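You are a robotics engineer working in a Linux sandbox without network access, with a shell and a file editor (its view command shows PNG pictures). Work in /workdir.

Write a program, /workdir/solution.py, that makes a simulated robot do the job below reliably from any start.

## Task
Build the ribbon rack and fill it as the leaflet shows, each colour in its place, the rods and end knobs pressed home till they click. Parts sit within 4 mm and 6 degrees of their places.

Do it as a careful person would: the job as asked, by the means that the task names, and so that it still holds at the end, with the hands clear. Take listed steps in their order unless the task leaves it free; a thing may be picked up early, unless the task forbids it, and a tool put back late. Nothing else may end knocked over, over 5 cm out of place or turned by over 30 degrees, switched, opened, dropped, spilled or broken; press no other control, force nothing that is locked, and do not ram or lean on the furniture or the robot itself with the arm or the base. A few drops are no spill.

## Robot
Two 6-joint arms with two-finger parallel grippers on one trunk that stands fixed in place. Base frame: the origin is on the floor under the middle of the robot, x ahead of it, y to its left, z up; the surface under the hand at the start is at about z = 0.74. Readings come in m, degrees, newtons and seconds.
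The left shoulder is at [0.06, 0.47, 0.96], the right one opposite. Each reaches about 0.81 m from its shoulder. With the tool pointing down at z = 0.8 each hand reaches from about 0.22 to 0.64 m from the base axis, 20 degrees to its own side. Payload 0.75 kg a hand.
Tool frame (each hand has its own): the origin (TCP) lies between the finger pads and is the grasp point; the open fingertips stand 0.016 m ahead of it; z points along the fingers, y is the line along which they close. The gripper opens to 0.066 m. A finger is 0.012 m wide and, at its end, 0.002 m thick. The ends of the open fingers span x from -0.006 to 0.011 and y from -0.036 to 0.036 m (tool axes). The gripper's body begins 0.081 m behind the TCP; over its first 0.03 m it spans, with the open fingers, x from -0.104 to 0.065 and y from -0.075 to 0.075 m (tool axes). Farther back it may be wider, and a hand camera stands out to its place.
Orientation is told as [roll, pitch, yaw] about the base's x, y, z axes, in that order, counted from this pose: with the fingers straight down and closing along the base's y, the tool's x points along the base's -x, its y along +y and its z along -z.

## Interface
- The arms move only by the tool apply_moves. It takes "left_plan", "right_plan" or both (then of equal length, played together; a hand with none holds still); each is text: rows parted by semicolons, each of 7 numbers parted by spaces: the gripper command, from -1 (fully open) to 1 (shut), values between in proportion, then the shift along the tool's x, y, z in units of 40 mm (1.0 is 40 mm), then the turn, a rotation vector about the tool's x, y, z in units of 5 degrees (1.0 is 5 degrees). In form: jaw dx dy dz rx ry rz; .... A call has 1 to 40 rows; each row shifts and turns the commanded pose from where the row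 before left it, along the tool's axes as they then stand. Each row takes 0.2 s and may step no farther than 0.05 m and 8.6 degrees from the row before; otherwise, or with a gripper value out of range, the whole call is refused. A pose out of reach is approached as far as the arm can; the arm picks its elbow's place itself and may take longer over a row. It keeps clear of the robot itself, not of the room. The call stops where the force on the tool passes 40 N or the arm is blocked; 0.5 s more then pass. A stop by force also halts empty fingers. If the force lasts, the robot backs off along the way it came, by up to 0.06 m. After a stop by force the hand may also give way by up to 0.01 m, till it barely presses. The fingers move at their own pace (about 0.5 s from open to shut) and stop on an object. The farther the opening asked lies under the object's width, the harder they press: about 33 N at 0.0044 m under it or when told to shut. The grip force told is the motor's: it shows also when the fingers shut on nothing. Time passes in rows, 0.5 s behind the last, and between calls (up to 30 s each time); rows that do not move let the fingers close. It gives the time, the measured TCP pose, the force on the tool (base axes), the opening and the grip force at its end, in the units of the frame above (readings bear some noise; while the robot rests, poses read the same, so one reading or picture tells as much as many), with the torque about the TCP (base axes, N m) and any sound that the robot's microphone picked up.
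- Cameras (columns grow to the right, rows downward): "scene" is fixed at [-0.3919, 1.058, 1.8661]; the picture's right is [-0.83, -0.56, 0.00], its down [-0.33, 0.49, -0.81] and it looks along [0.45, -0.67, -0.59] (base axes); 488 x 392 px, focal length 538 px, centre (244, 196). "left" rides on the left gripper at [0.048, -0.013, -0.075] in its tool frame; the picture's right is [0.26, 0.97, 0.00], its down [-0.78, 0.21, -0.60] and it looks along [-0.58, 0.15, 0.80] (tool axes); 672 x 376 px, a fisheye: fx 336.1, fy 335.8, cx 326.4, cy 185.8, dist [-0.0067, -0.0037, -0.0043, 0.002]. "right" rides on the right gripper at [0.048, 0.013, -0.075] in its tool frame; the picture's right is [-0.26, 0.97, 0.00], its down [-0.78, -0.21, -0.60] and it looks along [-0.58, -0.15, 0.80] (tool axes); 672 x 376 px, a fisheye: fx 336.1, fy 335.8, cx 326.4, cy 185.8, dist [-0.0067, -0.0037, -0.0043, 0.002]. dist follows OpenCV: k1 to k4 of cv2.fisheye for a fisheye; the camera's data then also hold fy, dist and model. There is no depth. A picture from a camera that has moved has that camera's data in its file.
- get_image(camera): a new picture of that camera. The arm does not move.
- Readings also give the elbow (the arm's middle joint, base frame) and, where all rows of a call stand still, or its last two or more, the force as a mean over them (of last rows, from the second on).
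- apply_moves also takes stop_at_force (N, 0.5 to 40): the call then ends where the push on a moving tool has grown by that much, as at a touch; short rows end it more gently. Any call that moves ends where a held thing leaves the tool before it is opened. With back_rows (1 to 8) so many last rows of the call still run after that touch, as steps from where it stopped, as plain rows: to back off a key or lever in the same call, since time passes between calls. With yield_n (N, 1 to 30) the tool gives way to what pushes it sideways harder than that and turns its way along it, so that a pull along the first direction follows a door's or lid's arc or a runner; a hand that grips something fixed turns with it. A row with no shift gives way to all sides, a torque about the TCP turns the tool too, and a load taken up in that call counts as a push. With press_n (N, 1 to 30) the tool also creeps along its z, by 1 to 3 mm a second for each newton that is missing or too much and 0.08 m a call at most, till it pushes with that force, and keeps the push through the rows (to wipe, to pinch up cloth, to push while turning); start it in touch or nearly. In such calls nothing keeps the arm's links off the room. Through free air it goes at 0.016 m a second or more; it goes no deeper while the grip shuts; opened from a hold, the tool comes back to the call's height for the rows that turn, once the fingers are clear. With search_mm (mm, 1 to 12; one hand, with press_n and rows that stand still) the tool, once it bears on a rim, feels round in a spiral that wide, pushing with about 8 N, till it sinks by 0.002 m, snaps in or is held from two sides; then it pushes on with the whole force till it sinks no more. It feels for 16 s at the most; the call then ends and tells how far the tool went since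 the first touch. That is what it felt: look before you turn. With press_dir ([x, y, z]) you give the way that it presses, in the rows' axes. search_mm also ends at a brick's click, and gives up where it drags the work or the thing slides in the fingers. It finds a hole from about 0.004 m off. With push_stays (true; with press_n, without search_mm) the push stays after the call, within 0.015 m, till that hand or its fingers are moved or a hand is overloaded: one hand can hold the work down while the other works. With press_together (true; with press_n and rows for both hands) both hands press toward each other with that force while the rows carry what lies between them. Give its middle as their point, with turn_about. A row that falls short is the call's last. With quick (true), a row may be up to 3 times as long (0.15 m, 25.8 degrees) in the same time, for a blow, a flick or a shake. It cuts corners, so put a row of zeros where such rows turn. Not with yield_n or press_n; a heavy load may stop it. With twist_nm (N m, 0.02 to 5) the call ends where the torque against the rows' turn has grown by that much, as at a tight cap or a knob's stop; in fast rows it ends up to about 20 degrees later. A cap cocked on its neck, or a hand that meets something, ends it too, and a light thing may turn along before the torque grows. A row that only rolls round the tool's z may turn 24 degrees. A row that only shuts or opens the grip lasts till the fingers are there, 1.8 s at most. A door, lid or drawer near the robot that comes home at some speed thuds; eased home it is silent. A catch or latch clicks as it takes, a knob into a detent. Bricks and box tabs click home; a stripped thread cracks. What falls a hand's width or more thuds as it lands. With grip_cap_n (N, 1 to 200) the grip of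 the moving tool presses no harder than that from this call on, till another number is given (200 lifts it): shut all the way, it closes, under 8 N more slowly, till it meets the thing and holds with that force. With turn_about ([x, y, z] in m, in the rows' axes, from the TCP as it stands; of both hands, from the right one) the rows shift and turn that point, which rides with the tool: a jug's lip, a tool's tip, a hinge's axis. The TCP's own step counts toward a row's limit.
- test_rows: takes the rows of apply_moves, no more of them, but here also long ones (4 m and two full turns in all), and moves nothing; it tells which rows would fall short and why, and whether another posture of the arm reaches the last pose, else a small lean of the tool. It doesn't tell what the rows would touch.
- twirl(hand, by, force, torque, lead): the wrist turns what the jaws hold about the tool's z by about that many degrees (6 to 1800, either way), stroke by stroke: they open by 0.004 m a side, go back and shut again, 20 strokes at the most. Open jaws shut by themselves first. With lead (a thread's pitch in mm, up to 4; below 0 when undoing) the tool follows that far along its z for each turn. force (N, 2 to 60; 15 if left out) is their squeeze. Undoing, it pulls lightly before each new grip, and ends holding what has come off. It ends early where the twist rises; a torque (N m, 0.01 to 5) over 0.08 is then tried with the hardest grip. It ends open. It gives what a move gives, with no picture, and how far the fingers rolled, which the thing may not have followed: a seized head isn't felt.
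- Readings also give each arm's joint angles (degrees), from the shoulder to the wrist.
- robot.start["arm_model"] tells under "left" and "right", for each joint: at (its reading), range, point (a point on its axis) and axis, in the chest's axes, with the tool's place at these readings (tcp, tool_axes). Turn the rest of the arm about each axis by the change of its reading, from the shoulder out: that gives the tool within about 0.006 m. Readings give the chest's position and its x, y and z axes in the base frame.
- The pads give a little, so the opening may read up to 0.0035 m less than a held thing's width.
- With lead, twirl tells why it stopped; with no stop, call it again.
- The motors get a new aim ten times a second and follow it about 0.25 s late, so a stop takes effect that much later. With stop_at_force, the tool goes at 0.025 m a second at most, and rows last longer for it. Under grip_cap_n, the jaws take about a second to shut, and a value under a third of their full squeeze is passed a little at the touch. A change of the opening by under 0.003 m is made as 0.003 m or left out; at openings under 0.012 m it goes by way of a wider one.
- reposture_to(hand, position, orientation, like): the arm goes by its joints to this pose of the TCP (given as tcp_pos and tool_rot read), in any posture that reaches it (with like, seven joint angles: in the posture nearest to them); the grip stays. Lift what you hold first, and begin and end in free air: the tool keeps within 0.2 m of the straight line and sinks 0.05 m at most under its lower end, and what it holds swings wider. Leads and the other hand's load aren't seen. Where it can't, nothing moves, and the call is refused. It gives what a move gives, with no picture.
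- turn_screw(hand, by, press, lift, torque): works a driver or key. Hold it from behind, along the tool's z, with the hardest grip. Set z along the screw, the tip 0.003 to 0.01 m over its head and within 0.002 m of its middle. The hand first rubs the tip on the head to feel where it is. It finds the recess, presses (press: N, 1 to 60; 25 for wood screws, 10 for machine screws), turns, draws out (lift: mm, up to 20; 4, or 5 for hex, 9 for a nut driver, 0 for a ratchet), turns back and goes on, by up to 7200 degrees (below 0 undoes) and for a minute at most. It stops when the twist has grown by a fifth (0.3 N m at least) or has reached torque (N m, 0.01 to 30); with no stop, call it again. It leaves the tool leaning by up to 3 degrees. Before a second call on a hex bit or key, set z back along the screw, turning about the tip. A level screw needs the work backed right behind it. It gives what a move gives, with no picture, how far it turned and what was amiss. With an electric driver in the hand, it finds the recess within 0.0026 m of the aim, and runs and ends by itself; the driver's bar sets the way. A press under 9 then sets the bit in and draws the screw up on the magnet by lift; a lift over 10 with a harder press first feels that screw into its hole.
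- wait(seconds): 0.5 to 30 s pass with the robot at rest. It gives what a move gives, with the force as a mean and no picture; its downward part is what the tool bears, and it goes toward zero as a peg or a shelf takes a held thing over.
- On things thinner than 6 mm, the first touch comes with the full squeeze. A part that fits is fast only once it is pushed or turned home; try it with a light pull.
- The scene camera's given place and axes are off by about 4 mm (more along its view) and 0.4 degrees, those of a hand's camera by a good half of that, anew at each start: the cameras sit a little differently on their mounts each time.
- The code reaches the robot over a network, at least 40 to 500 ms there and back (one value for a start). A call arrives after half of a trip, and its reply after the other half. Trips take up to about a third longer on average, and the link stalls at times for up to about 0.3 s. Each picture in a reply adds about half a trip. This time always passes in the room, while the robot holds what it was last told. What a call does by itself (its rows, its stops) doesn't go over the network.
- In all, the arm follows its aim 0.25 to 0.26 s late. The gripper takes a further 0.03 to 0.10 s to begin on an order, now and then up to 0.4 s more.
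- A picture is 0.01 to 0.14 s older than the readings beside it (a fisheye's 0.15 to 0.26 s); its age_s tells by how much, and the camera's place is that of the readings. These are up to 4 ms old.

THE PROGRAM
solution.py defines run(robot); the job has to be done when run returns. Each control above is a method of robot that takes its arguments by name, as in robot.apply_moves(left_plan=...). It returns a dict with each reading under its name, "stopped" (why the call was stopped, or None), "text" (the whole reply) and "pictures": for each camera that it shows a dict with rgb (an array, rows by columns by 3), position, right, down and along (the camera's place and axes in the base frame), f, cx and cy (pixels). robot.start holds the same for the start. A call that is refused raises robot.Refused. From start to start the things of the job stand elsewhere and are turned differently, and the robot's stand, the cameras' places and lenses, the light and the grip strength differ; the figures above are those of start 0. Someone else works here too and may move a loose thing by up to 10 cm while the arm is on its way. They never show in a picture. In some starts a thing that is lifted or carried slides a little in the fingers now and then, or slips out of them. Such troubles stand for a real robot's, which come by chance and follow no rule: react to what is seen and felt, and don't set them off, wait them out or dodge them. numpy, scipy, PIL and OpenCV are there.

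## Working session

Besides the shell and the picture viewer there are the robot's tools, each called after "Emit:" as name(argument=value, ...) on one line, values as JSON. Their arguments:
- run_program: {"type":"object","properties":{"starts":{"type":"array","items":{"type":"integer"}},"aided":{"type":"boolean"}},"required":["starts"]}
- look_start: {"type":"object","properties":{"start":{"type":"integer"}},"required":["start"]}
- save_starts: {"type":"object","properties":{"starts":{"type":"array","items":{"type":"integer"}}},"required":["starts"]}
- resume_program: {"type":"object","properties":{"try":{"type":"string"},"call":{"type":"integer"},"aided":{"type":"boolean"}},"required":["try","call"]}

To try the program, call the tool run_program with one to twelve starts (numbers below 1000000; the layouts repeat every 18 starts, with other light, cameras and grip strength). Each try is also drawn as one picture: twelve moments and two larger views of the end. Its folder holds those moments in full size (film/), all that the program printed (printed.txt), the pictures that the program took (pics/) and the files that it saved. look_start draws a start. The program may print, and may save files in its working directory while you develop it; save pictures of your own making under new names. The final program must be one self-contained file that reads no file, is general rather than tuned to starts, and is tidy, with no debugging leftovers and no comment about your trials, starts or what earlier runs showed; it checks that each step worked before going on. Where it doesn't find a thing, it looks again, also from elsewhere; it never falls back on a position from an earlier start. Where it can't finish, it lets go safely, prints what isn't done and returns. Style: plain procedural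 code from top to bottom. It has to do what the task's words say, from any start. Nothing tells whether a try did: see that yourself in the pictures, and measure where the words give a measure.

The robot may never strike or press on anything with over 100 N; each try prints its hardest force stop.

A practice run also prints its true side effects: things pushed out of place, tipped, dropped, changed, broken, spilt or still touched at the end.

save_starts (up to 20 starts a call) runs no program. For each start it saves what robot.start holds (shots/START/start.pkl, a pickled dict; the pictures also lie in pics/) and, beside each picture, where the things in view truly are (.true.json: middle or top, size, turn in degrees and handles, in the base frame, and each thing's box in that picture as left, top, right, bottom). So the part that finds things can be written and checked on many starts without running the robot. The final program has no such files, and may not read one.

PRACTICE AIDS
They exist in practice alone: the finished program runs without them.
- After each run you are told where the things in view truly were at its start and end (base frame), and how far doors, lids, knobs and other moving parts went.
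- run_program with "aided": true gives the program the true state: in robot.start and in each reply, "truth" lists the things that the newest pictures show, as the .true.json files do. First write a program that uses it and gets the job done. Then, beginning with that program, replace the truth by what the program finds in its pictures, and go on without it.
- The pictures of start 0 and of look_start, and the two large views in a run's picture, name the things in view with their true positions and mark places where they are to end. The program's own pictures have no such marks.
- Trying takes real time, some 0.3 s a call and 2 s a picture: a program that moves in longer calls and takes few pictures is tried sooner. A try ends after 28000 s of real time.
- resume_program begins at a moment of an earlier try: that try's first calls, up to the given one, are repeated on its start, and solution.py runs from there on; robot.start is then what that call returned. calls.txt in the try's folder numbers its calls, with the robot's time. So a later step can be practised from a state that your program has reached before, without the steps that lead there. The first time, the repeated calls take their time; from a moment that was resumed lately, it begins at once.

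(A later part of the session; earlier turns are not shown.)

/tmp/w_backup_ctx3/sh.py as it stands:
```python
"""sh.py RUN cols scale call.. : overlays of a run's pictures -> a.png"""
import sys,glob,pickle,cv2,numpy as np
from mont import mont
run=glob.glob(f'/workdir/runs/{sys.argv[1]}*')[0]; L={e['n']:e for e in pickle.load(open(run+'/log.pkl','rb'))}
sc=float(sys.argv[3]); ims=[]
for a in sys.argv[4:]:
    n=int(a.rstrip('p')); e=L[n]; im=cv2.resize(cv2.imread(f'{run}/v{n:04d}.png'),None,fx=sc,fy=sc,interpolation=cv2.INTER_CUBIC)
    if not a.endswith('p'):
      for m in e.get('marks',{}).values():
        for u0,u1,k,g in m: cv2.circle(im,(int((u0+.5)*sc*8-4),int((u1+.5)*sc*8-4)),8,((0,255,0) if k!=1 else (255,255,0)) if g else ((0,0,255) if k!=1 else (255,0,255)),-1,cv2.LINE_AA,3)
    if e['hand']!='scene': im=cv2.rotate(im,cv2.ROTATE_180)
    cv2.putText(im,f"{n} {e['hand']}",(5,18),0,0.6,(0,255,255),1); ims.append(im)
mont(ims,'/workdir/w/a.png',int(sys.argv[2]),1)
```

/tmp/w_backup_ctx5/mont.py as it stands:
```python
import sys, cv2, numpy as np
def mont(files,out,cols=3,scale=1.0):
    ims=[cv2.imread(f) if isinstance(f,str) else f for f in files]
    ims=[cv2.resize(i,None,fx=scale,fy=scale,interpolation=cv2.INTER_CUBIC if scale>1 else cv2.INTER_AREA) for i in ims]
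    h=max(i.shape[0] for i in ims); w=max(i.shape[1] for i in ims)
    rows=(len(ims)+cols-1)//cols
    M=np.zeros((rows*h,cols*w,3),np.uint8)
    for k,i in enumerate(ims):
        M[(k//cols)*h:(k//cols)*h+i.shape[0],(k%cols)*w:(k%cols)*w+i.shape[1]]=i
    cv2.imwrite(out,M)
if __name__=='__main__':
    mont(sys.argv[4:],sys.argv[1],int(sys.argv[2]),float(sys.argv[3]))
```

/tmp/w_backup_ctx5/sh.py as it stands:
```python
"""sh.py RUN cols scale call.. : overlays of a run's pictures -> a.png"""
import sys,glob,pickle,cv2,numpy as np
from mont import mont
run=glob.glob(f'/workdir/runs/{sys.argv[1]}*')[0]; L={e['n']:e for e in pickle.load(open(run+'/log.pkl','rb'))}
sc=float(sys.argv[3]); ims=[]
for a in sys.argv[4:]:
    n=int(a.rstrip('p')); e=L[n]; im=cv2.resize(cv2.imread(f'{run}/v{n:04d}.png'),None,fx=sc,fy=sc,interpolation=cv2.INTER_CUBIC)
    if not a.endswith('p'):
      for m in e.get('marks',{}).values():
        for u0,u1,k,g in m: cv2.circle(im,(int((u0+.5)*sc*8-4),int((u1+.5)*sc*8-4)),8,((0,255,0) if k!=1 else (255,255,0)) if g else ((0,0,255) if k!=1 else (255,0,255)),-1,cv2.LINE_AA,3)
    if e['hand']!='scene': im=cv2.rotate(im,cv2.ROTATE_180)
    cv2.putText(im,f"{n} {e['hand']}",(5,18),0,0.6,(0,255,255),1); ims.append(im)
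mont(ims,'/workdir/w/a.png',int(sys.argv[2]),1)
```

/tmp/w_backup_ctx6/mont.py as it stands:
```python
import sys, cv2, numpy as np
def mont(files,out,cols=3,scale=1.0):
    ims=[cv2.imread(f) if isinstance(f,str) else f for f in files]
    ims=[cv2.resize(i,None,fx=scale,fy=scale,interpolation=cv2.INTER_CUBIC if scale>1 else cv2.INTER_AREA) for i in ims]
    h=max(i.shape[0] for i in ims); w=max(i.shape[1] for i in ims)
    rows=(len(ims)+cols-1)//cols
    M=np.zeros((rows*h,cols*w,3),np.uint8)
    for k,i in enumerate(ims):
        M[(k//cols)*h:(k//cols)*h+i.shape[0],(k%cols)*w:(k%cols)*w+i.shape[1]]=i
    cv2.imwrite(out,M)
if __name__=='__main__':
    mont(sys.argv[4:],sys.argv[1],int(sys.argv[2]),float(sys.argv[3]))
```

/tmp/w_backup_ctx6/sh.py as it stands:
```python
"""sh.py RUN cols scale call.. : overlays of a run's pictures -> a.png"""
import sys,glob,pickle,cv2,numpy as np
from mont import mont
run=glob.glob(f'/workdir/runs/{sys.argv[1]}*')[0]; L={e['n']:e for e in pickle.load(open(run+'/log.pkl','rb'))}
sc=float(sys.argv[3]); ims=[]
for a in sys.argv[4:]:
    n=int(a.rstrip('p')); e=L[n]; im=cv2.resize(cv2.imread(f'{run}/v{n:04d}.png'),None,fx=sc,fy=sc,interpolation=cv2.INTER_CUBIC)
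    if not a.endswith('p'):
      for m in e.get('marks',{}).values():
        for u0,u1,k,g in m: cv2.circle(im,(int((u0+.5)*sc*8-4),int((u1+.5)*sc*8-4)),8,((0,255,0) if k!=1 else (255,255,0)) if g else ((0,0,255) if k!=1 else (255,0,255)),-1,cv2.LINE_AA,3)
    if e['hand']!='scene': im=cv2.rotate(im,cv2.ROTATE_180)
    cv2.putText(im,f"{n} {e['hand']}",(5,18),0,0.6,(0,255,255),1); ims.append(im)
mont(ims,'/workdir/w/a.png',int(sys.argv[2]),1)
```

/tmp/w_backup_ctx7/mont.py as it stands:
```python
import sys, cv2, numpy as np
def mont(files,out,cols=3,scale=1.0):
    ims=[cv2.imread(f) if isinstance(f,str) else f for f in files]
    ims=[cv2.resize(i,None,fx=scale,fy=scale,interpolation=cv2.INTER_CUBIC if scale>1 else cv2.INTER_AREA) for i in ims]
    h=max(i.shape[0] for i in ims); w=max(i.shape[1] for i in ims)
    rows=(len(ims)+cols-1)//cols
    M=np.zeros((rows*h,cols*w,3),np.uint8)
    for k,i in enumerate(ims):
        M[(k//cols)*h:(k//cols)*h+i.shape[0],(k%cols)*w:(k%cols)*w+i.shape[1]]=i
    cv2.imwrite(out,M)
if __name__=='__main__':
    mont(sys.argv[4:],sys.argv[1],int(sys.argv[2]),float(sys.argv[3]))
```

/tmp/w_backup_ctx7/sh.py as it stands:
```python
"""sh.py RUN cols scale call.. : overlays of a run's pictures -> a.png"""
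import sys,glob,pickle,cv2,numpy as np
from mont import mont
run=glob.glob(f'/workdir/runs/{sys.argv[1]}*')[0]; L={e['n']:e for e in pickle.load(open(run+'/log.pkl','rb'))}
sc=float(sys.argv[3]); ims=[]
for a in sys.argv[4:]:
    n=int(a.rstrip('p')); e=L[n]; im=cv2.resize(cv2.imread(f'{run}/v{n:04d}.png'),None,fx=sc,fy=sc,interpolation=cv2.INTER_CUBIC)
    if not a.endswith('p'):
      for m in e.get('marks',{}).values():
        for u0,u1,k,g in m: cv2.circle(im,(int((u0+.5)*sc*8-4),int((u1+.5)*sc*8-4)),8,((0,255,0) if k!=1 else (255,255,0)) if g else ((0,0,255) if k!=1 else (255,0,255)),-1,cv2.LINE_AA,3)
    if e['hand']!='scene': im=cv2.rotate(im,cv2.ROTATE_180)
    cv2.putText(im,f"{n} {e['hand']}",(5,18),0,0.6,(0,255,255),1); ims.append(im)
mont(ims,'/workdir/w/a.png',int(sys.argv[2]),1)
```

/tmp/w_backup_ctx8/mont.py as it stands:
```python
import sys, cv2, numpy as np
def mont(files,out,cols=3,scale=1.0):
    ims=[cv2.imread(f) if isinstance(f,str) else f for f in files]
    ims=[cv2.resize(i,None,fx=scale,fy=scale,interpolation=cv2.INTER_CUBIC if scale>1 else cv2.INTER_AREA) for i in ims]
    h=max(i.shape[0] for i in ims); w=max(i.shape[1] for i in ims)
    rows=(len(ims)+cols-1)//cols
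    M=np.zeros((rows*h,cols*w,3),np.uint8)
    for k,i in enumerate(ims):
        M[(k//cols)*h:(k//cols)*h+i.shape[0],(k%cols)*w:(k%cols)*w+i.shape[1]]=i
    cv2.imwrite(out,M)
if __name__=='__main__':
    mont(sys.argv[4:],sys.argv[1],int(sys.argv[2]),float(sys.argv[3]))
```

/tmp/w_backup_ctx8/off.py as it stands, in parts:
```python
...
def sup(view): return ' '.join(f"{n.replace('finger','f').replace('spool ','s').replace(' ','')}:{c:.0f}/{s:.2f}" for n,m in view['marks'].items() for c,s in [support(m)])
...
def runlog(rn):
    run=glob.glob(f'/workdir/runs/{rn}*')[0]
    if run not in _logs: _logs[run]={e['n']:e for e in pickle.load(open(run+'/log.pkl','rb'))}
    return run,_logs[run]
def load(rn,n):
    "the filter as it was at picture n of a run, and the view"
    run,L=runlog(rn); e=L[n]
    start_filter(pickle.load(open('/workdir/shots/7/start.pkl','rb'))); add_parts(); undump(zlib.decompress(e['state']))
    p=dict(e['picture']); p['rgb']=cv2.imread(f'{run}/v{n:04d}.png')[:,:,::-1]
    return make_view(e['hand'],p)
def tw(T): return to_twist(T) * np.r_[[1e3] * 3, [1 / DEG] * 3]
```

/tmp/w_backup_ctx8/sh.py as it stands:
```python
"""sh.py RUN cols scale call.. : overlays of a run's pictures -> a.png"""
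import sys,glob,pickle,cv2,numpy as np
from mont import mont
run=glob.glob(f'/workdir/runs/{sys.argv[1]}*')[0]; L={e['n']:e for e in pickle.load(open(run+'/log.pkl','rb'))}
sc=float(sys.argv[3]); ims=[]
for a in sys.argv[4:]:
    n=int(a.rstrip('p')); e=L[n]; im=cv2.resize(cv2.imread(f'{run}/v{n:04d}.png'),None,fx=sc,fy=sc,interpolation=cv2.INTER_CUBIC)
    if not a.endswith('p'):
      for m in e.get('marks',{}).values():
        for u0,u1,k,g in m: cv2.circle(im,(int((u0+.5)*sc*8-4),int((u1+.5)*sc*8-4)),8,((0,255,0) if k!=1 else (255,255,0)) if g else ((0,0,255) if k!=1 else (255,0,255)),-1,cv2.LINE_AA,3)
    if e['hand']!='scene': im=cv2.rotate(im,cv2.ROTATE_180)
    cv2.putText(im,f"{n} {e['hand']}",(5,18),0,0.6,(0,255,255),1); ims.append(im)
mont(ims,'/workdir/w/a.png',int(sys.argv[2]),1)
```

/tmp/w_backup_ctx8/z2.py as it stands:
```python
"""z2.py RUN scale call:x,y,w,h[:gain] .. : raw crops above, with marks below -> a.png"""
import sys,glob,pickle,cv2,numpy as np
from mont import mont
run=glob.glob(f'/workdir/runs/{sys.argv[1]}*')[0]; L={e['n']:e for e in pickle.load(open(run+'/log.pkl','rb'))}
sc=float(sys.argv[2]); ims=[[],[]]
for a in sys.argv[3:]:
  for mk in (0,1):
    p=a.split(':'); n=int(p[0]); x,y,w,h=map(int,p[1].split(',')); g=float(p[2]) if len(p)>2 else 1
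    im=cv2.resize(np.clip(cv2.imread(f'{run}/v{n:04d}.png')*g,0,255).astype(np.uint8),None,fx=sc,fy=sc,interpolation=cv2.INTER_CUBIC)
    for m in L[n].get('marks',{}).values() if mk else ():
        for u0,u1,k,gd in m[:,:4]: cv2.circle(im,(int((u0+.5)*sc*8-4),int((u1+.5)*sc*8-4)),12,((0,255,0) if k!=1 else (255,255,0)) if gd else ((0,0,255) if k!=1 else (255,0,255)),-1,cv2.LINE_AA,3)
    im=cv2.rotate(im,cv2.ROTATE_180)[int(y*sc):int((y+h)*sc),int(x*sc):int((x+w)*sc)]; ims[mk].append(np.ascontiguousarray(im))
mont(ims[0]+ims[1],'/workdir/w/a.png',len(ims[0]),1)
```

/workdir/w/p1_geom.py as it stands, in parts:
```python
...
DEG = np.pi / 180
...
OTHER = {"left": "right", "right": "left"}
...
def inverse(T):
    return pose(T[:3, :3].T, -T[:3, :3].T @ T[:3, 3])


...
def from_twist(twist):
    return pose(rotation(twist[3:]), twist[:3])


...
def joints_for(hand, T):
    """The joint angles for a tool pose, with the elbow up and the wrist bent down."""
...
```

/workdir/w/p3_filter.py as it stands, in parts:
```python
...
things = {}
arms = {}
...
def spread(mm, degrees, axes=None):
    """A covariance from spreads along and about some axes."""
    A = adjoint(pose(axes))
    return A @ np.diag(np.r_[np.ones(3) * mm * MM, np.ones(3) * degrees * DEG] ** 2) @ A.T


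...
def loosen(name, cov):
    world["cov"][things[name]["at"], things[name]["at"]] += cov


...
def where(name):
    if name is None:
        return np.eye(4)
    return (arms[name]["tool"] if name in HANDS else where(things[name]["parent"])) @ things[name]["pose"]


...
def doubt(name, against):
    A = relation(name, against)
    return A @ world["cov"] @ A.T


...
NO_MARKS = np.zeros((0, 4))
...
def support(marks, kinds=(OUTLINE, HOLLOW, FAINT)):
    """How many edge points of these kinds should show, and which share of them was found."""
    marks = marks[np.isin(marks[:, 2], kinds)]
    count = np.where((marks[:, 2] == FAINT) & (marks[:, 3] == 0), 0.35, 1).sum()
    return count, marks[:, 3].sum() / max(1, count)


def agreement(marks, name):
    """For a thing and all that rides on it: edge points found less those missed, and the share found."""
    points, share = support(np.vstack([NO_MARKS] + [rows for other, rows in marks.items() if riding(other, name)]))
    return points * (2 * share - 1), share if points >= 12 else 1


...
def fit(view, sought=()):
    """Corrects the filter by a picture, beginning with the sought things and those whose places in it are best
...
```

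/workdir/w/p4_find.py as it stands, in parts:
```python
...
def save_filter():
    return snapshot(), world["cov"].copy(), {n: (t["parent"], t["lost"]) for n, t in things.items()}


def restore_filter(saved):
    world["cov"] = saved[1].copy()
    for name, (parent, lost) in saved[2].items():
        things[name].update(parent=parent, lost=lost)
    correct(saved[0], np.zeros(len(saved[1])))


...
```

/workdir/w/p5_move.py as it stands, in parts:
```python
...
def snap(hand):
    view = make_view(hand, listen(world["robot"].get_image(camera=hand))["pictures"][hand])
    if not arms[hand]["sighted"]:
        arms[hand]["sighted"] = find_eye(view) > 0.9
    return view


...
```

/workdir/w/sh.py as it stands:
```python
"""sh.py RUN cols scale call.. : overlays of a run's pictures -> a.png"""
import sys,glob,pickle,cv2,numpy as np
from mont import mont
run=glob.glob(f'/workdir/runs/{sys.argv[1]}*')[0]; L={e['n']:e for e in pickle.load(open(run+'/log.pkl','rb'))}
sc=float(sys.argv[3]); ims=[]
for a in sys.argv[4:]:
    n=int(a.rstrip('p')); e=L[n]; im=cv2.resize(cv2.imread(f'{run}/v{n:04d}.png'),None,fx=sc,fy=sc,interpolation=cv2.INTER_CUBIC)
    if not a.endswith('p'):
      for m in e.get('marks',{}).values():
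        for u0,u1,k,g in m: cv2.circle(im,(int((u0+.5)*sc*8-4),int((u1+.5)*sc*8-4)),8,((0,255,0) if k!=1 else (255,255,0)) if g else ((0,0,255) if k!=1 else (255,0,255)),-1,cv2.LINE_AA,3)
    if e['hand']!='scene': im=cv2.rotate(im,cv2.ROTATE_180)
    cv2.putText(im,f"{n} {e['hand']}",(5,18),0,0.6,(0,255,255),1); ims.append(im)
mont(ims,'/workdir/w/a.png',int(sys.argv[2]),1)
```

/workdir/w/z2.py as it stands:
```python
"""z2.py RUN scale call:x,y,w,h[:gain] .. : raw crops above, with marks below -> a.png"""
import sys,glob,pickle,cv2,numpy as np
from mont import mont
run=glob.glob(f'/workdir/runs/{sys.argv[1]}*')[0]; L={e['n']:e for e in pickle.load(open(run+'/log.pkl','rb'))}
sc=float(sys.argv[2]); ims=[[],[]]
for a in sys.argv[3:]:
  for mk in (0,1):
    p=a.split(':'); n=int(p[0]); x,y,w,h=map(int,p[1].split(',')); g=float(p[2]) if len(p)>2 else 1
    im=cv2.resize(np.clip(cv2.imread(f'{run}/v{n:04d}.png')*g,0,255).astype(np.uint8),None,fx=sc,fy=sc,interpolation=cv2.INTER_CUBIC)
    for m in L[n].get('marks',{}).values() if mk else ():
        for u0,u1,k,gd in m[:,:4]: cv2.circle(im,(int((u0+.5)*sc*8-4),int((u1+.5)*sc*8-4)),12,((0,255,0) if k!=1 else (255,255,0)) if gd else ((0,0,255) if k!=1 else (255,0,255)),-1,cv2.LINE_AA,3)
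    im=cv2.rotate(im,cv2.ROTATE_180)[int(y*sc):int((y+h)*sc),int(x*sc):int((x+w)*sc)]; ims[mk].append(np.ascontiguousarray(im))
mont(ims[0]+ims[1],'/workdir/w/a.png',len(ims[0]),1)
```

View /workdir/w/a.png

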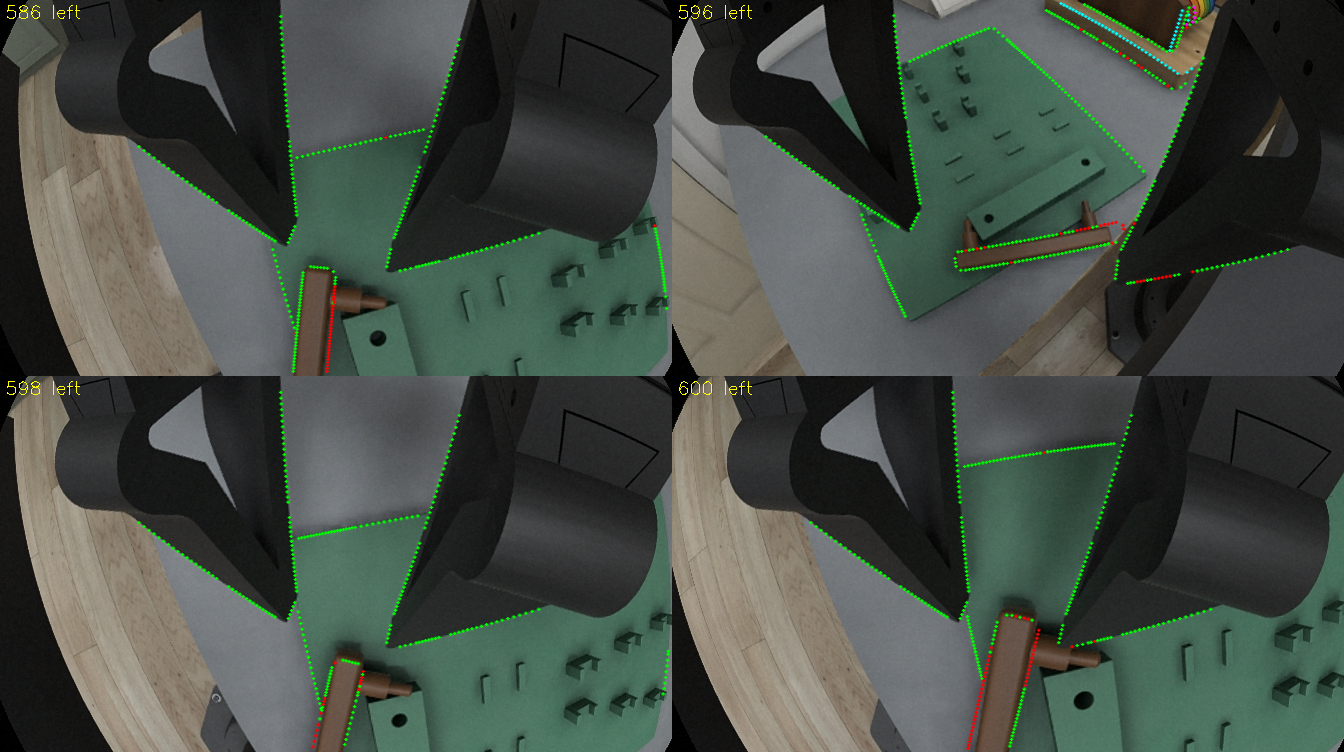

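```bash
cd /workdir; awk '/done rod 1/{f=1} f' runs/028_start261/log.txt | sed -E 's/ (s[0-9]+|knob[0-9]|tray):[0-9]+\/[0-9.]+//g' | head -42 | cut -c1-170; grep -n "see try rod 2" runs/028_start261/log.txt | head -5 | cut -c1-100
```

```text
== done rod 1 call 128
step left rod 2 merit 0.79 G [ -0.  -4.  10. 119. 119. -16.] q [ 16.  43.  83.  19.  52. -87.]
  #129 l t241 n9 at [530. 299. 835.] err [-0.8 -0.5  0.1  0.   0.   0.1] F [-7.8, 1.4, 0.7] gap 38.0 g 0.1
  #130 l see mat:98/1.00 base:21/1.00 bar:12/0.92 up:21/1.00 rod2:94/0.99 rod3:51/0.99
  #131 l t244 n3 at [529. 289. 795.] err [ 0.2  0.8 -0.8 -0.   0.1 -0.2] F [1.7, -0.3, 2.4] gap 38.0 g 0.0
  #132 l see mat:94/1.00 base:38/0.97 up:14/1.00 rod2:106/0.98 rod3:49/0.97
  #133 l t246 n3 at [528. 281. 771.] err [-1.2 -0.  -1.  -0.1  0.1 -0.1] F [0.2, -0.2, 1.6] gap 38.0 g 0.1
  #134 l t248 n0 at [528. 281. 771.] err  F [1.2, 1.2, 6.0] gap 20.5 g 33.0
  #135 l t250 n4 at [528. 281. 810.] err [-0.   0.1 -1.5  0.1  0.   0.1] F [-1.7, 0.9, -3.3] gap 20.5 g 32.8
step right rod 2 merit 0.64 G [   8.  -25.   -3.   18.  -91. -103.] q [ 38.  20. 103.  96.  50. -24.]
  #136 r t254 n11 at [ 381.  -86. 1018.] err [-0.5 -0.7  0.5  0.  -0.1  0.1] F [4.5, 3.3, -1.3] gap 28.6 g 0.0
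  #137 l t257 n11 at [ 385.    2. 1001.] err [-1.  -0.   1.7  0.2  0.  -0.1] F [5.1, -4.8, 0.5] gap 20.5 g 33.0
  #138 l see base:20/0.00 rod2:91/0.84
  #139 r see mat:43/1.00 base:54/1.00 bar:48/0.94 up:70/1.00 rod1:73/0.95 rod2:55/0.65 rod3:26/0.88
  #140 r t261 n3 at [ 380.  -40. 1003.] err [-0.8  0.2 -0.1 -0.2  0.1 -0.1] F [-3.8, -4.6, 0.1] gap 28.6 g 0.1
  #141 r see mat:29/0.93 base:58/1.00 bar:40/0.99 up:73/0.96 rod1:63/0.95 rod2:74/0.69 rod3:26/0.85
  #142 r t264 n3 at [ 382.  -22. 1001.] err [ 3.8 -1.8  1.2  0.   0.  -0.7] F [-3.8, -6.8, 0.9] gap 28.3 g 0.0
  #143 r t266 n0 at [ 381.  -21. 1001.] err  F [-4.0, -7.9, 1.9] gap 10.8 g 33.3
  #144 STOP stopped in row 2 (right hand): the held thing left the tool; the commanded pose is now the measured one heard: thud
TROUBLE rod 2 the rod 2 has slipped from the fingers
  #145 l t272 n16 at [ 298.  360. 1036.] err [-1.8  0.   5.6 -1.3 -1.2  0.1] F [4.5, -1.6, 1.4] gap 31.5 g 0.0
  #146 r t276 n12 at [ 299. -361. 1035.] err [-1.5 -0.6  4.8  1.1 -1.3  0.1] F [3.5, 3.3, 2.3] gap 0.0 g 23.3
  #147 r t279 n5 at [ 314. -176. 1013.] err [ 0.6  1.1  0.9  0.1  0.2 -0.1] F [-2.3, -5.1, -2.2] gap 65.8 g 0.1
  #148 r see mat:21/1.00 base:102/0.92 up:74/1.00 rod1:39/0.93 rod3:19/0.84
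  #149 r t282 n5 at [ 294. -100.  971.] err [ 0.6 -1.1  0.3 -0.1  0.3  0.1] F [-2.5, -5.4, -0.3] gap 65.8 g 0.0
  #150 r see base:135/1.00 bar:51/0.92 up:86/1.00 rod1:43/0.80
  #151 l t285 n9 at [377. 154. 918.] err [-0.7 -0.7 -2.3  0.   0.4 -0. ] F [-3.8, 3.8, -0.1] gap 66.0 g 0.1
  #152 l see mat:69/0.99 base:128/0.98 bar:14/1.00 up:93/0.98 rod1:16/0.83
  #152 l see try rod 2 3 [408.  73. 779.   3.   2.  80.] mat:69/1.00 base:123/0.99 bar:14/1.00 up:93/0.98 rod1:16/0.83 rod2:65/0.64
  #153 r t290 n7 at [ 299. -359. 1032.] err [-0.6  0.8  1.7 -0.2 -0.  -0.2] F [3.5, 3.7, 1.4] gap 65.8 g 0.0
  #154 l t294 n12 at [244.   6. 922.] err [ 0.8  0.9  1.2  0.1  0.4 -0. ] F [-1.5, 7.3, -0.6] gap 66.0 g 0.1
  #155 l see mat:35/1.00 base:120/0.97 bar:84/0.95 up:98/1.00 rod1:40/0.85
  #155 l see try rod 2 3 [223. 170. 751.   0.   5. 170.] mat:35/1.00 base:120/0.97 bar:84/0.95 up:98/1.00 rod1:41/0.86 rod2:52/0.54
  #156 l t299 n14 at [404. 156. 921.] err [ 0.6  0.8  0.8  0.3 -0.   0.3] F [5.5, -4.2, -0.5] gap 66.0 g 0.1
  #157 l see mat:71/1.00 base:142/0.99 bar:15/1.00 up:93/0.97 rod1:11/0.70
  #157 l see try rod 2 3 [531.  42. 751.   4.  -4. -92.] mat:71/1.00 base:136/0.99 bar:16/1.00 up:93/0.97 rod1:11/0.79 rod2:34/0.86
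  #158 l t303 n4 at [506. 125. 890.] err [ 0.8  1.   1.7 -0.  -0.1  0.2] F [-6.2, 5.8, -1.0] gap 66.0 g 0.0
  #159 l see mat:65/0.97 base:98/0.98 up:119/0.97 rod2:32/0.84
TROUBLE rod 2 there is no way to carry the rod 2
  #160 l t308 n10 at [ 300.  358. 1029.] err [-0.3 -1.7 -0.9  0.2  0.2  0.2] F [4.8, -2.3, 2.6] gap 66.0 g 0.0
  #161 r t311 n5 at [ 311. -178. 1011.] err [-2.3 -1.1 -1.1 -0.1 -0.1 -0. ] F [-3.2, -4.0, -1.0] gap 65.8 g 0.1
  #162 r see mat:21/1.00 base:103/0.96 up:74/1.00 rod1:39/0.94 rod3:19/0.84
205:  #152 l see try rod 2 3 [408.  73. 779.   3.   2.  80.] mat:69/1.00 tray:42/1.00 base:123/0.99 
209:  #155 l see try rod 2 3 [223. 170. 751.   0.   5. 170.] mat:35/1.00 tray:21/1.00 base:120/0.97 
212:  #157 l see try rod 2 3 [531.  42. 751.   4.  -4. -92.] mat:71/1.00 tray:36/0.97 base:136/0.99 
```

```bash
cd /workdir/w; python3 sh.py 028_start261 2 1 138 139 141 152 157 159
```

```text
(no output)
```

View /workdir/w/a.png

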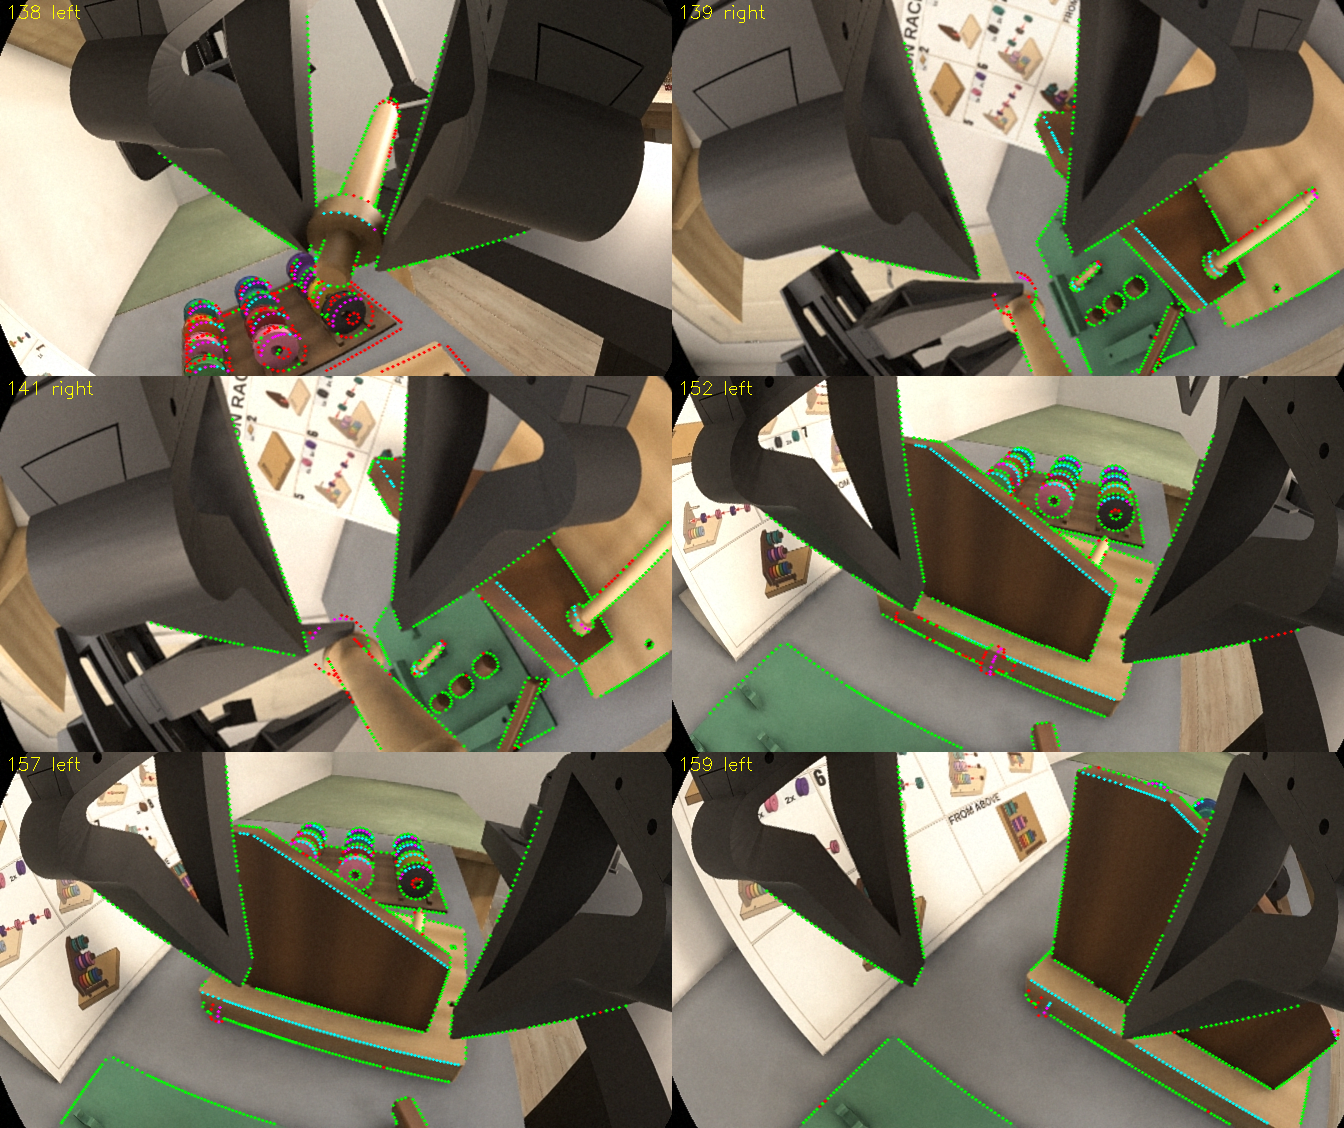

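```bash
cd /workdir; ls runs/028_start261 | grep -v "^v0" | head -30; cat runs/028_start261/printed.txt | head -30; cd w; python3 z2.py 028_start261 2.5 138:270,80,160,220 139:270,220,160,156 141:270,220,200,156
```

```text
calls.txt
film
film.png
log.pkl
log.txt
pics
printed.txt
solution.py
state128.pkl
state216.pkl
state27.pkl
state42.pkl
state49.pkl
state72.pkl
state99.pkl
rod 1: the rod 1 is not where it was
rod 2: the rod 2 has slipped from the fingers
rod 2: there is no way to carry the rod 2
rod 2: there is no way to carry the rod 2
rod 2: there is no way to carry the rod 2
rod 2: there is no way to carry the rod 2
rod 2: there is no way to carry the rod 2
Given up: the rod 2 would not go in.
Not done: rod 2, rod 3, spool 6, spool 11, spool 2, spool 9, spool 8, spool 3, spool 5, spool 4, spool 10, spool 7, spool 1, spool 12, knob 1, knob 2, knob 3, bar
calls 216 real 421
```

View /workdir/w/a.png

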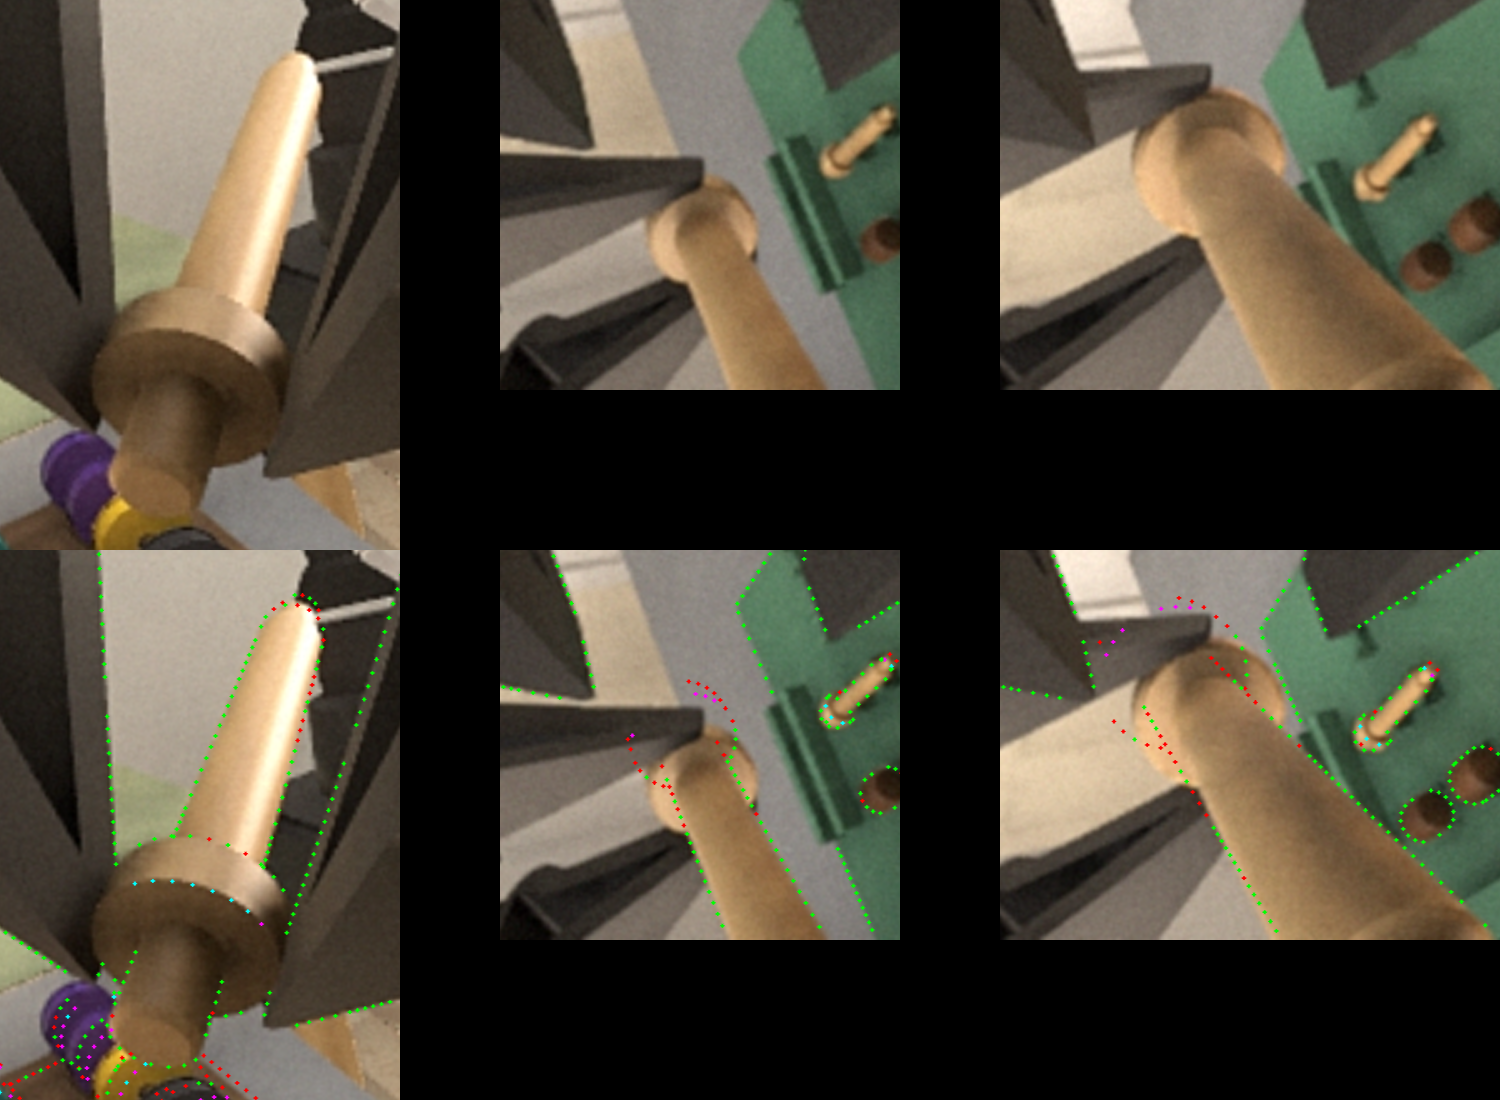

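```bash
cd /workdir/w; cat > t32.py <<'E'
# shares of the taker's looks at handovers, and the size of the correction
from off import *
import sys,re
for pat in sys.argv[1:]:
  for run in sorted(glob.glob(f'/workdir/runs/{pat}*')):
    rn=run.split('/')[-1]; _,L=runlog(rn); out=[]
    for n,e in L.items():
        if e['name']!='get_image' or not e.get('names'): continue
        name=e['names'][0]
        T,A,W=pickle.loads(zlib.decompress(e['state']))
        if T[name]['parent']==OTHER[e['hand']] and len(e['names'])==1:
            c,s=support(e['marks'].get(name,NO_MARKS)); out.append(f"{n}:{name.replace(' ','')}:{c:.0f}/{s:.2f}")
    print(rn,' '.join(out))
E
python3 t32.py 028_ | cut -c1-420
```

```text
028_start252 77:rod1:60/0.90 79:rod1:86/0.95 121:rod2:62/0.98 123:rod2:86/0.93 165:rod3:67/0.99 167:rod3:70/0.94 416:knob1:32/0.91 418:knob1:33/0.97 477:knob2:49/0.96 479:knob2:50/0.94 488:knob2:31/0.97 490:knob2:32/0.88 569:knob2:47/0.87 571:knob2:53/0.83 580:knob2:32/0.91 582:knob2:33/0.91
028_start254 101:rod1:55/0.96 103:rod1:82/0.95 145:rod2:59/0.93 147:rod2:85/0.93 192:rod3:60/0.92 194:rod3:76/0.94 443:knob1:33/0.97 445:knob1:34/1.00 485:knob2:32/0.94 487:knob2:32/0.94 528:knob3:31/0.97 530:knob3:33/0.97 589:bar:84/0.96 591:bar:90/0.97
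028_start255 117:rod1:54/0.94 119:rod1:77/0.97 161:rod2:57/0.95 163:rod2:80/0.91 206:rod3:63/1.00 208:rod3:80/0.93 457:knob1:32/0.94 459:knob1:33/1.00 501:knob2:31/0.97 503:knob2:33/1.00 544:knob3:31/1.00 546:knob3:32/0.94 588:bar:81/0.97 590:bar:91/0.97
028_start257 106:rod1:72/1.00 108:rod1:99/0.98 149:rod2:56/0.96 151:rod2:81/0.94 192:rod3:67/0.93 194:rod3:80/0.94 442:knob1:32/0.97 444:knob1:33/1.00 485:knob2:32/0.97 487:knob2:33/1.00 529:knob3:32/0.94 531:knob3:33/0.94 572:bar:81/0.96 574:bar:102/0.98
028_start258 74:rod1:55/0.98 76:rod1:82/0.92 120:rod2:59/0.93 122:rod2:84/0.92 167:rod3:67/0.93 169:rod3:78/0.91 420:knob1:31/0.97 422:knob1:33/0.97 464:knob2:31/0.94 466:knob2:32/1.00 507:knob3:31/0.94 509:knob3:33/0.97 549:bar:80/0.96 551:bar:90/0.98
028_start260 74:rod1:61/0.92 76:rod1:86/0.98 130:rod2:57/0.95 132:rod2:84/0.96 175:rod3:64/0.98 177:rod3:81/0.98 432:knob1:33/0.97 434:knob1:33/0.94 475:knob2:31/0.97 477:knob2:33/1.00 535:knob3:32/1.00 537:knob3:32/0.94
028_start261 83:rod1:56/0.41 93:rod1:60/0.88 95:rod1:83/0.89 139:rod2:55/0.65 141:rod2:74/0.69
028_start262 77:rod1:61/0.95 79:rod1:81/0.98 120:rod2:55/1.00 122:rod2:82/0.98 163:rod3:60/0.97 165:rod3:79/0.91 427:knob1:48/1.00 443:knob1:49/0.88 445:knob1:50/0.88 454:knob1:33/1.00 456:knob1:34/0.97 465:knob1:49/0.96 467:knob1:49/0.98 502:knob1:32/0.91 504:knob1:34/1.00 513:knob1:49/0.96 515:knob1:49/0.96 552:knob1:33/0.97 554:knob1:33/1.00 563:knob1:49/1.00 565:knob1:49/0.96 602:knob1:33/0.97 604:knob1:35/0.97 6
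028_start264 101:rod1:49/1.00 103:rod1:79/0.96 146:rod2:58/0.90 148:rod2:82/0.92 187:rod3:61/0.95 189:rod3:77/0.90 443:knob1:32/0.84 445:knob1:33/0.97 486:knob2:31/0.97 488:knob2:32/0.97 530:knob3:31/0.84 532:knob3:32/0.88 575:bar:76/0.94 577:bar:85/0.96
028_start266 101:rod1:54/1.00 103:rod1:80/0.95 143:rod2:55/1.00 145:rod2:81/0.91 188:rod3:56/0.98 190:rod3:80/0.89 439:knob1:32/0.97 441:knob1:33/1.00 499:knob2:31/0.94 501:knob2:32/0.91 558:knob3:33/0.91 560:knob3:34/0.94 613:bar:85/0.95 615:bar:104/0.96
028_start267 95:rod1:57/0.95 97:rod1:86/0.95 137:rod2:57/0.95 139:rod2:80/0.95 179:rod3:62/0.97 181:rod3:79/0.94 434:knob1:31/1.00 436:knob1:32/0.91 522:knob2:33/0.97 524:knob2:33/1.00
028_start269 105:rod1:55/0.90 107:rod1:83/0.92 147:rod2:55/0.95 149:rod2:84/0.96 189:rod3:58/0.88 191:rod3:77/0.86 456:knob1:31/0.94 458:knob1:33/1.00 532:knob3:32/1.00 534:knob3:33/0.97
```

```bash
cd /workdir/w; sed -n '/done upright/,/held rod 1/p' ../runs/028_start261/log.txt | cut -c1-260; cat > t33.py <<'E'
from off import *
import sys
rn=sys.argv[1]
for n in map(int,sys.argv[2:]):
    v=load(rn,n); h=v['hand']; T0=where(h)
    print(n,h,'q',joints_for(h,arms[h]['read']).round(),'errors',(arms[h]['errors'][:10]/DEG).round(1))
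    print('  doubt',(np.sqrt(np.diag(doubt(h,'base')))*np.r_[[1e3]*3,[1/DEG]*3]).round(1))
    saved=save_filter(); best=None
    for step in np.ndindex(3,3,3):
        restore_filter(saved)
        things[h]['pose']=things[h]['pose']@from_twist(np.r_[0,0,0,(np.array(step)-1)*3*DEG]); loosen(h,spread(4,2))
        fit(v,['tray','base'])
        sc=agreement(v['marks'],'tray')[0]+agreement(v['marks'],'base')[0]
        if best is None or sc>best[0]: best=sc,tw(inverse(T0)@where(h)).round(1),sup(v)
    print('  ',best)
E
python3 t33.py 028_start261 82 138
```

```text
== done upright call 72
step left rod 1 merit 0.45 G [ -0.  -3.   7. 110. 110. -30.] q [  10.   52.   69.   35.   60. -100.]
  #73 l t134 n19 at [581. 315. 827.] err [ 0.6  1.6  1.4 -0.1 -0.2  0. ] F [2.3, -0.8, 1.8] gap 38.7 g 0.1
  #74 l see mat:68/0.96 tray:13/1.00 base:10/0.90 bar:14/0.57 up:31/1.00 rod1:90/0.96 rod2:61/0.99 rod3:70/0.95 knob1:38/0.89 knob2:36/0.89 s9:28/1.00 s10:12/0.42 s11:12/0.83 s12:9/0.44
  #75 l t137 n3 at [584. 292. 790.] err [ 0.5  0.1  0.6 -0.1  0.1 -0.1] F [-8.4, 2.0, 1.0] gap 38.7 g 0.1
  #76 l see mat:81/0.98 tray:13/1.00 base:6/0.83 up:24/1.00 rod1:90/0.97 rod2:43/0.98 rod3:57/0.96 knob1:9/0.78 knob2:16/0.69 s9:32/1.00 s10:11/0.27 s11:11/0.82 s12:12/0.58
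  #77 l t140 n3 at [583. 281. 769.] err [-0.5  1.2  0.2  0.1  0.1 -0.1] F [-6.9, 0.9, 2.0] gap 38.7 g 0.0
  #78 l t142 n0 at [584. 280. 769.] err  F [-5.8, 1.0, 2.9] gap 20.4 g 32.8
  #79 l t144 n4 at [584. 281. 810.] err [ 0.4  1.2  0.3  0.3 -0.2  0.1] F [0.4, 0.3, -4.0] gap 20.4 g 32.9
step right rod 1 merit 0.37 G [   9.  -25.    2.   48. -110. -104.] q [ 39.  20. 101.  90.  47. -51.]
  #80 r t147 n9 at [ 382.  -86. 1017.] err [-0.7 -0.6 -1.4 -0.2 -0.2  0. ] F [-5.3, -3.0, -0.2] gap 27.9 g 0.1
  #81 l t151 n13 at [387.  -1. 998.] err [ 0.7 -1.4  0.7 -0.2 -0.2 -0.1] F [5.8, -6.6, 0.6] gap 20.4 g 33.1
  #82 l see tray:69/0.04 base:36/0.03 rod1:73/0.95 s1:32/0.41 s2:12/0.33 s3:8/0.12 s4:4/0.25 s5:32/0.22 s6:20/0.05 s7:16/0.12 s8:14/0.14 s9:23/0.09 s10:20/0.20 s11:18/0.33 s12:16/0.19
  #83 r see mat:21/0.95 base:55/1.00 up:70/1.00 rod1:56/0.41 rod2:27/1.00 rod3:26/0.88 knob1:16/1.00 knob2:16/1.00 knob3:22/1.00
TROUBLE rod 1 the rod 1 is not where it was
  #84 l t158 n16 at [ 301.  358. 1030.] err [ 0.9 -1.6  0.3  0.1 -0.   0. ] F [4.4, -1.9, 1.3] gap 20.4 g 33.1
  #85 r t161 n10 at [ 299. -360. 1030.] err [-0.9  0.4  0.1 -0.   0.1 -0.2] F [3.6, 2.2, 0.3] gap 27.9 g 0.0
  #86 r t163 n5 at [ 311. -174. 1011.] err [-1.8  2.7 -1.1 -0.1  0.1 -0.2] F [-3.0, -4.8, -2.1] gap 66.0 g 0.0
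  #87 r see mat:21/1.00 tray:57/0.95 base:102/0.95 up:83/0.99 rod2:25/0.92 rod3:22/0.82 s5:30/0.97 s6:36/0.92 s7:36/0.89 s8:33/0.88 s9:23/0.96 s10:29/0.90 s11:29/0.90 s12:28/0.93
  #88 r t166 n5 at [ 294. -100.  971.] err [ 0.6 -1.1 -0.  -0.  -0.1  0.2] F [-2.7, -5.5, -0.9] gap 66.0 g 0.0
  #89 r see mat:6/1.00 tray:69/0.99 base:137/1.00 bar:49/0.98 up:87/1.00 s1:48/0.94 s2:41/0.93 s3:31/0.90 s4:18/0.89 s5:29/0.97 s6:38/0.89 s7:32/0.88 s8:26/0.96 s11:4/0.75 s12:13/1.00
step left rod 1 merit 1 G [  0.  -1.   8. 111. 110. -29.] q [ 26. -24. 120.  -1.  74.   6.]
step right rod 1 merit 0.37 G [ -9. -25.   2. -89.  39. -24.] q [  44.   23.   77.   33.   55. -121.]
  #90 r t172 n19 at [ 397.  -60. 1056.] err [ 0.4  0.3 -1.   0.1  0.  -0.1] F [-5.6, -5.0, -2.9] gap 27.9 g 0.0
  #91 l t177 n10 at [394.   6. 994.] err [ 1.2  1.8 -1.4  0.2 -0.2  0.2] F [-5.2, 3.9, 0.2] gap 20.4 g 32.7
  #92 l see tray:37/0.95 base:29/1.00 up:92/0.99 rod1:73/0.94 s5:19/0.95 s6:13/0.62 s7:12/0.50 s8:14/1.00 s9:32/1.00 s10:19/0.84 s11:18/0.72 s12:14/0.86
  #93 r see mat:19/0.95 base:19/1.00 bar:44/0.82 up:14/1.00 rod1:60/0.88 rod3:5/1.00 knob2:5/0.80
  #94 r t180 n3 at [ 398.  -30. 1028.] err [-0.9 -0.1 -0.5 -0.2  0.   0.1] F [-5.2, -5.3, -0.7] gap 27.9 g 0.1
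  #95 r see mat:15/1.00 base:36/1.00 bar:49/0.84 up:23/1.00 rod1:83/0.89 knob2:13/0.85
  #96 r t182 n3 at [ 400.  -16. 1011.] err [-0.1 -0.3 -0.1 -0.1 -0.1 -0.1] F [-4.6, -5.3, -1.2] gap 27.9 g 0.1
  #97 r t184 n0 at [ 400.  -16. 1011.] err  F [-3.3, -5.5, 0.0] gap 10.7 g 33.2
  #98 l t186 n0 at [395.   7. 999.] err  F [-2.3, 1.8, 0.7] gap 31.5 g 0.0
  #99 l t188 n4 at [ 395.   54. 1020.] err [-0.7  1.6  1.3 -0.2 -0.  -0.2] F [5.0, -4.2, -1.1] gap 31.5 g 0.0
== held rod 1 call 99
82 left q [ 46.  22.  79.  33.  53. -97.] errors [-0.1 -0.6  0.9 -1.9  0.2 -0.5 -0.3  0.1 -0.1  1.6]
  doubt [1.4 1.5 1.  0.3 0.3 0.3]
   (np.float64(210.00000000000003), array([ -1.9, -11.1,  -1.7,   0.8,  -0. ,  -0.1]), 'leftf-1:69/0.93 leftf1:70/1.00 tray:70/0.91 base:37/1.00 rod1:73/0.95 s1:30/0.87 s2:12/0.92 s3:10/0.30 s4:4/1.00 s5:32/0.91 s6:19/0.58 s7:16/0.44 s8:14/1.00 s9:24/0.92 s10:20/0.70 s11:18/0.61 s12:16/0.81')
138 left q [  45.   21.   81.   38.   51. -102.] errors [-0.2 -0.8  1.5 -1.8  0.  -0.2 -0.5  0.7  0.1  0.9]
  doubt [1.  1.2 0.9 0.3 0.2 0.3]
   (np.float64(174.0), array([-1.3, -7.1, -1. ,  0.9,  0.1,  0.2]), 'leftf-1:69/1.00 leftf1:70/1.00 tray:61/0.92 base:22/1.00 rod1:0/0.00 rod2:91/0.84 s1:32/0.91 s2:14/0.57 s3:14/0.36 s4:8/1.00 s5:32/0.91 s6:18/0.56 s7:16/0.62 s8:14/1.00 s9:11/1.00 s10:18/0.61 s11:18/0.50 s12:16/0.75')
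```

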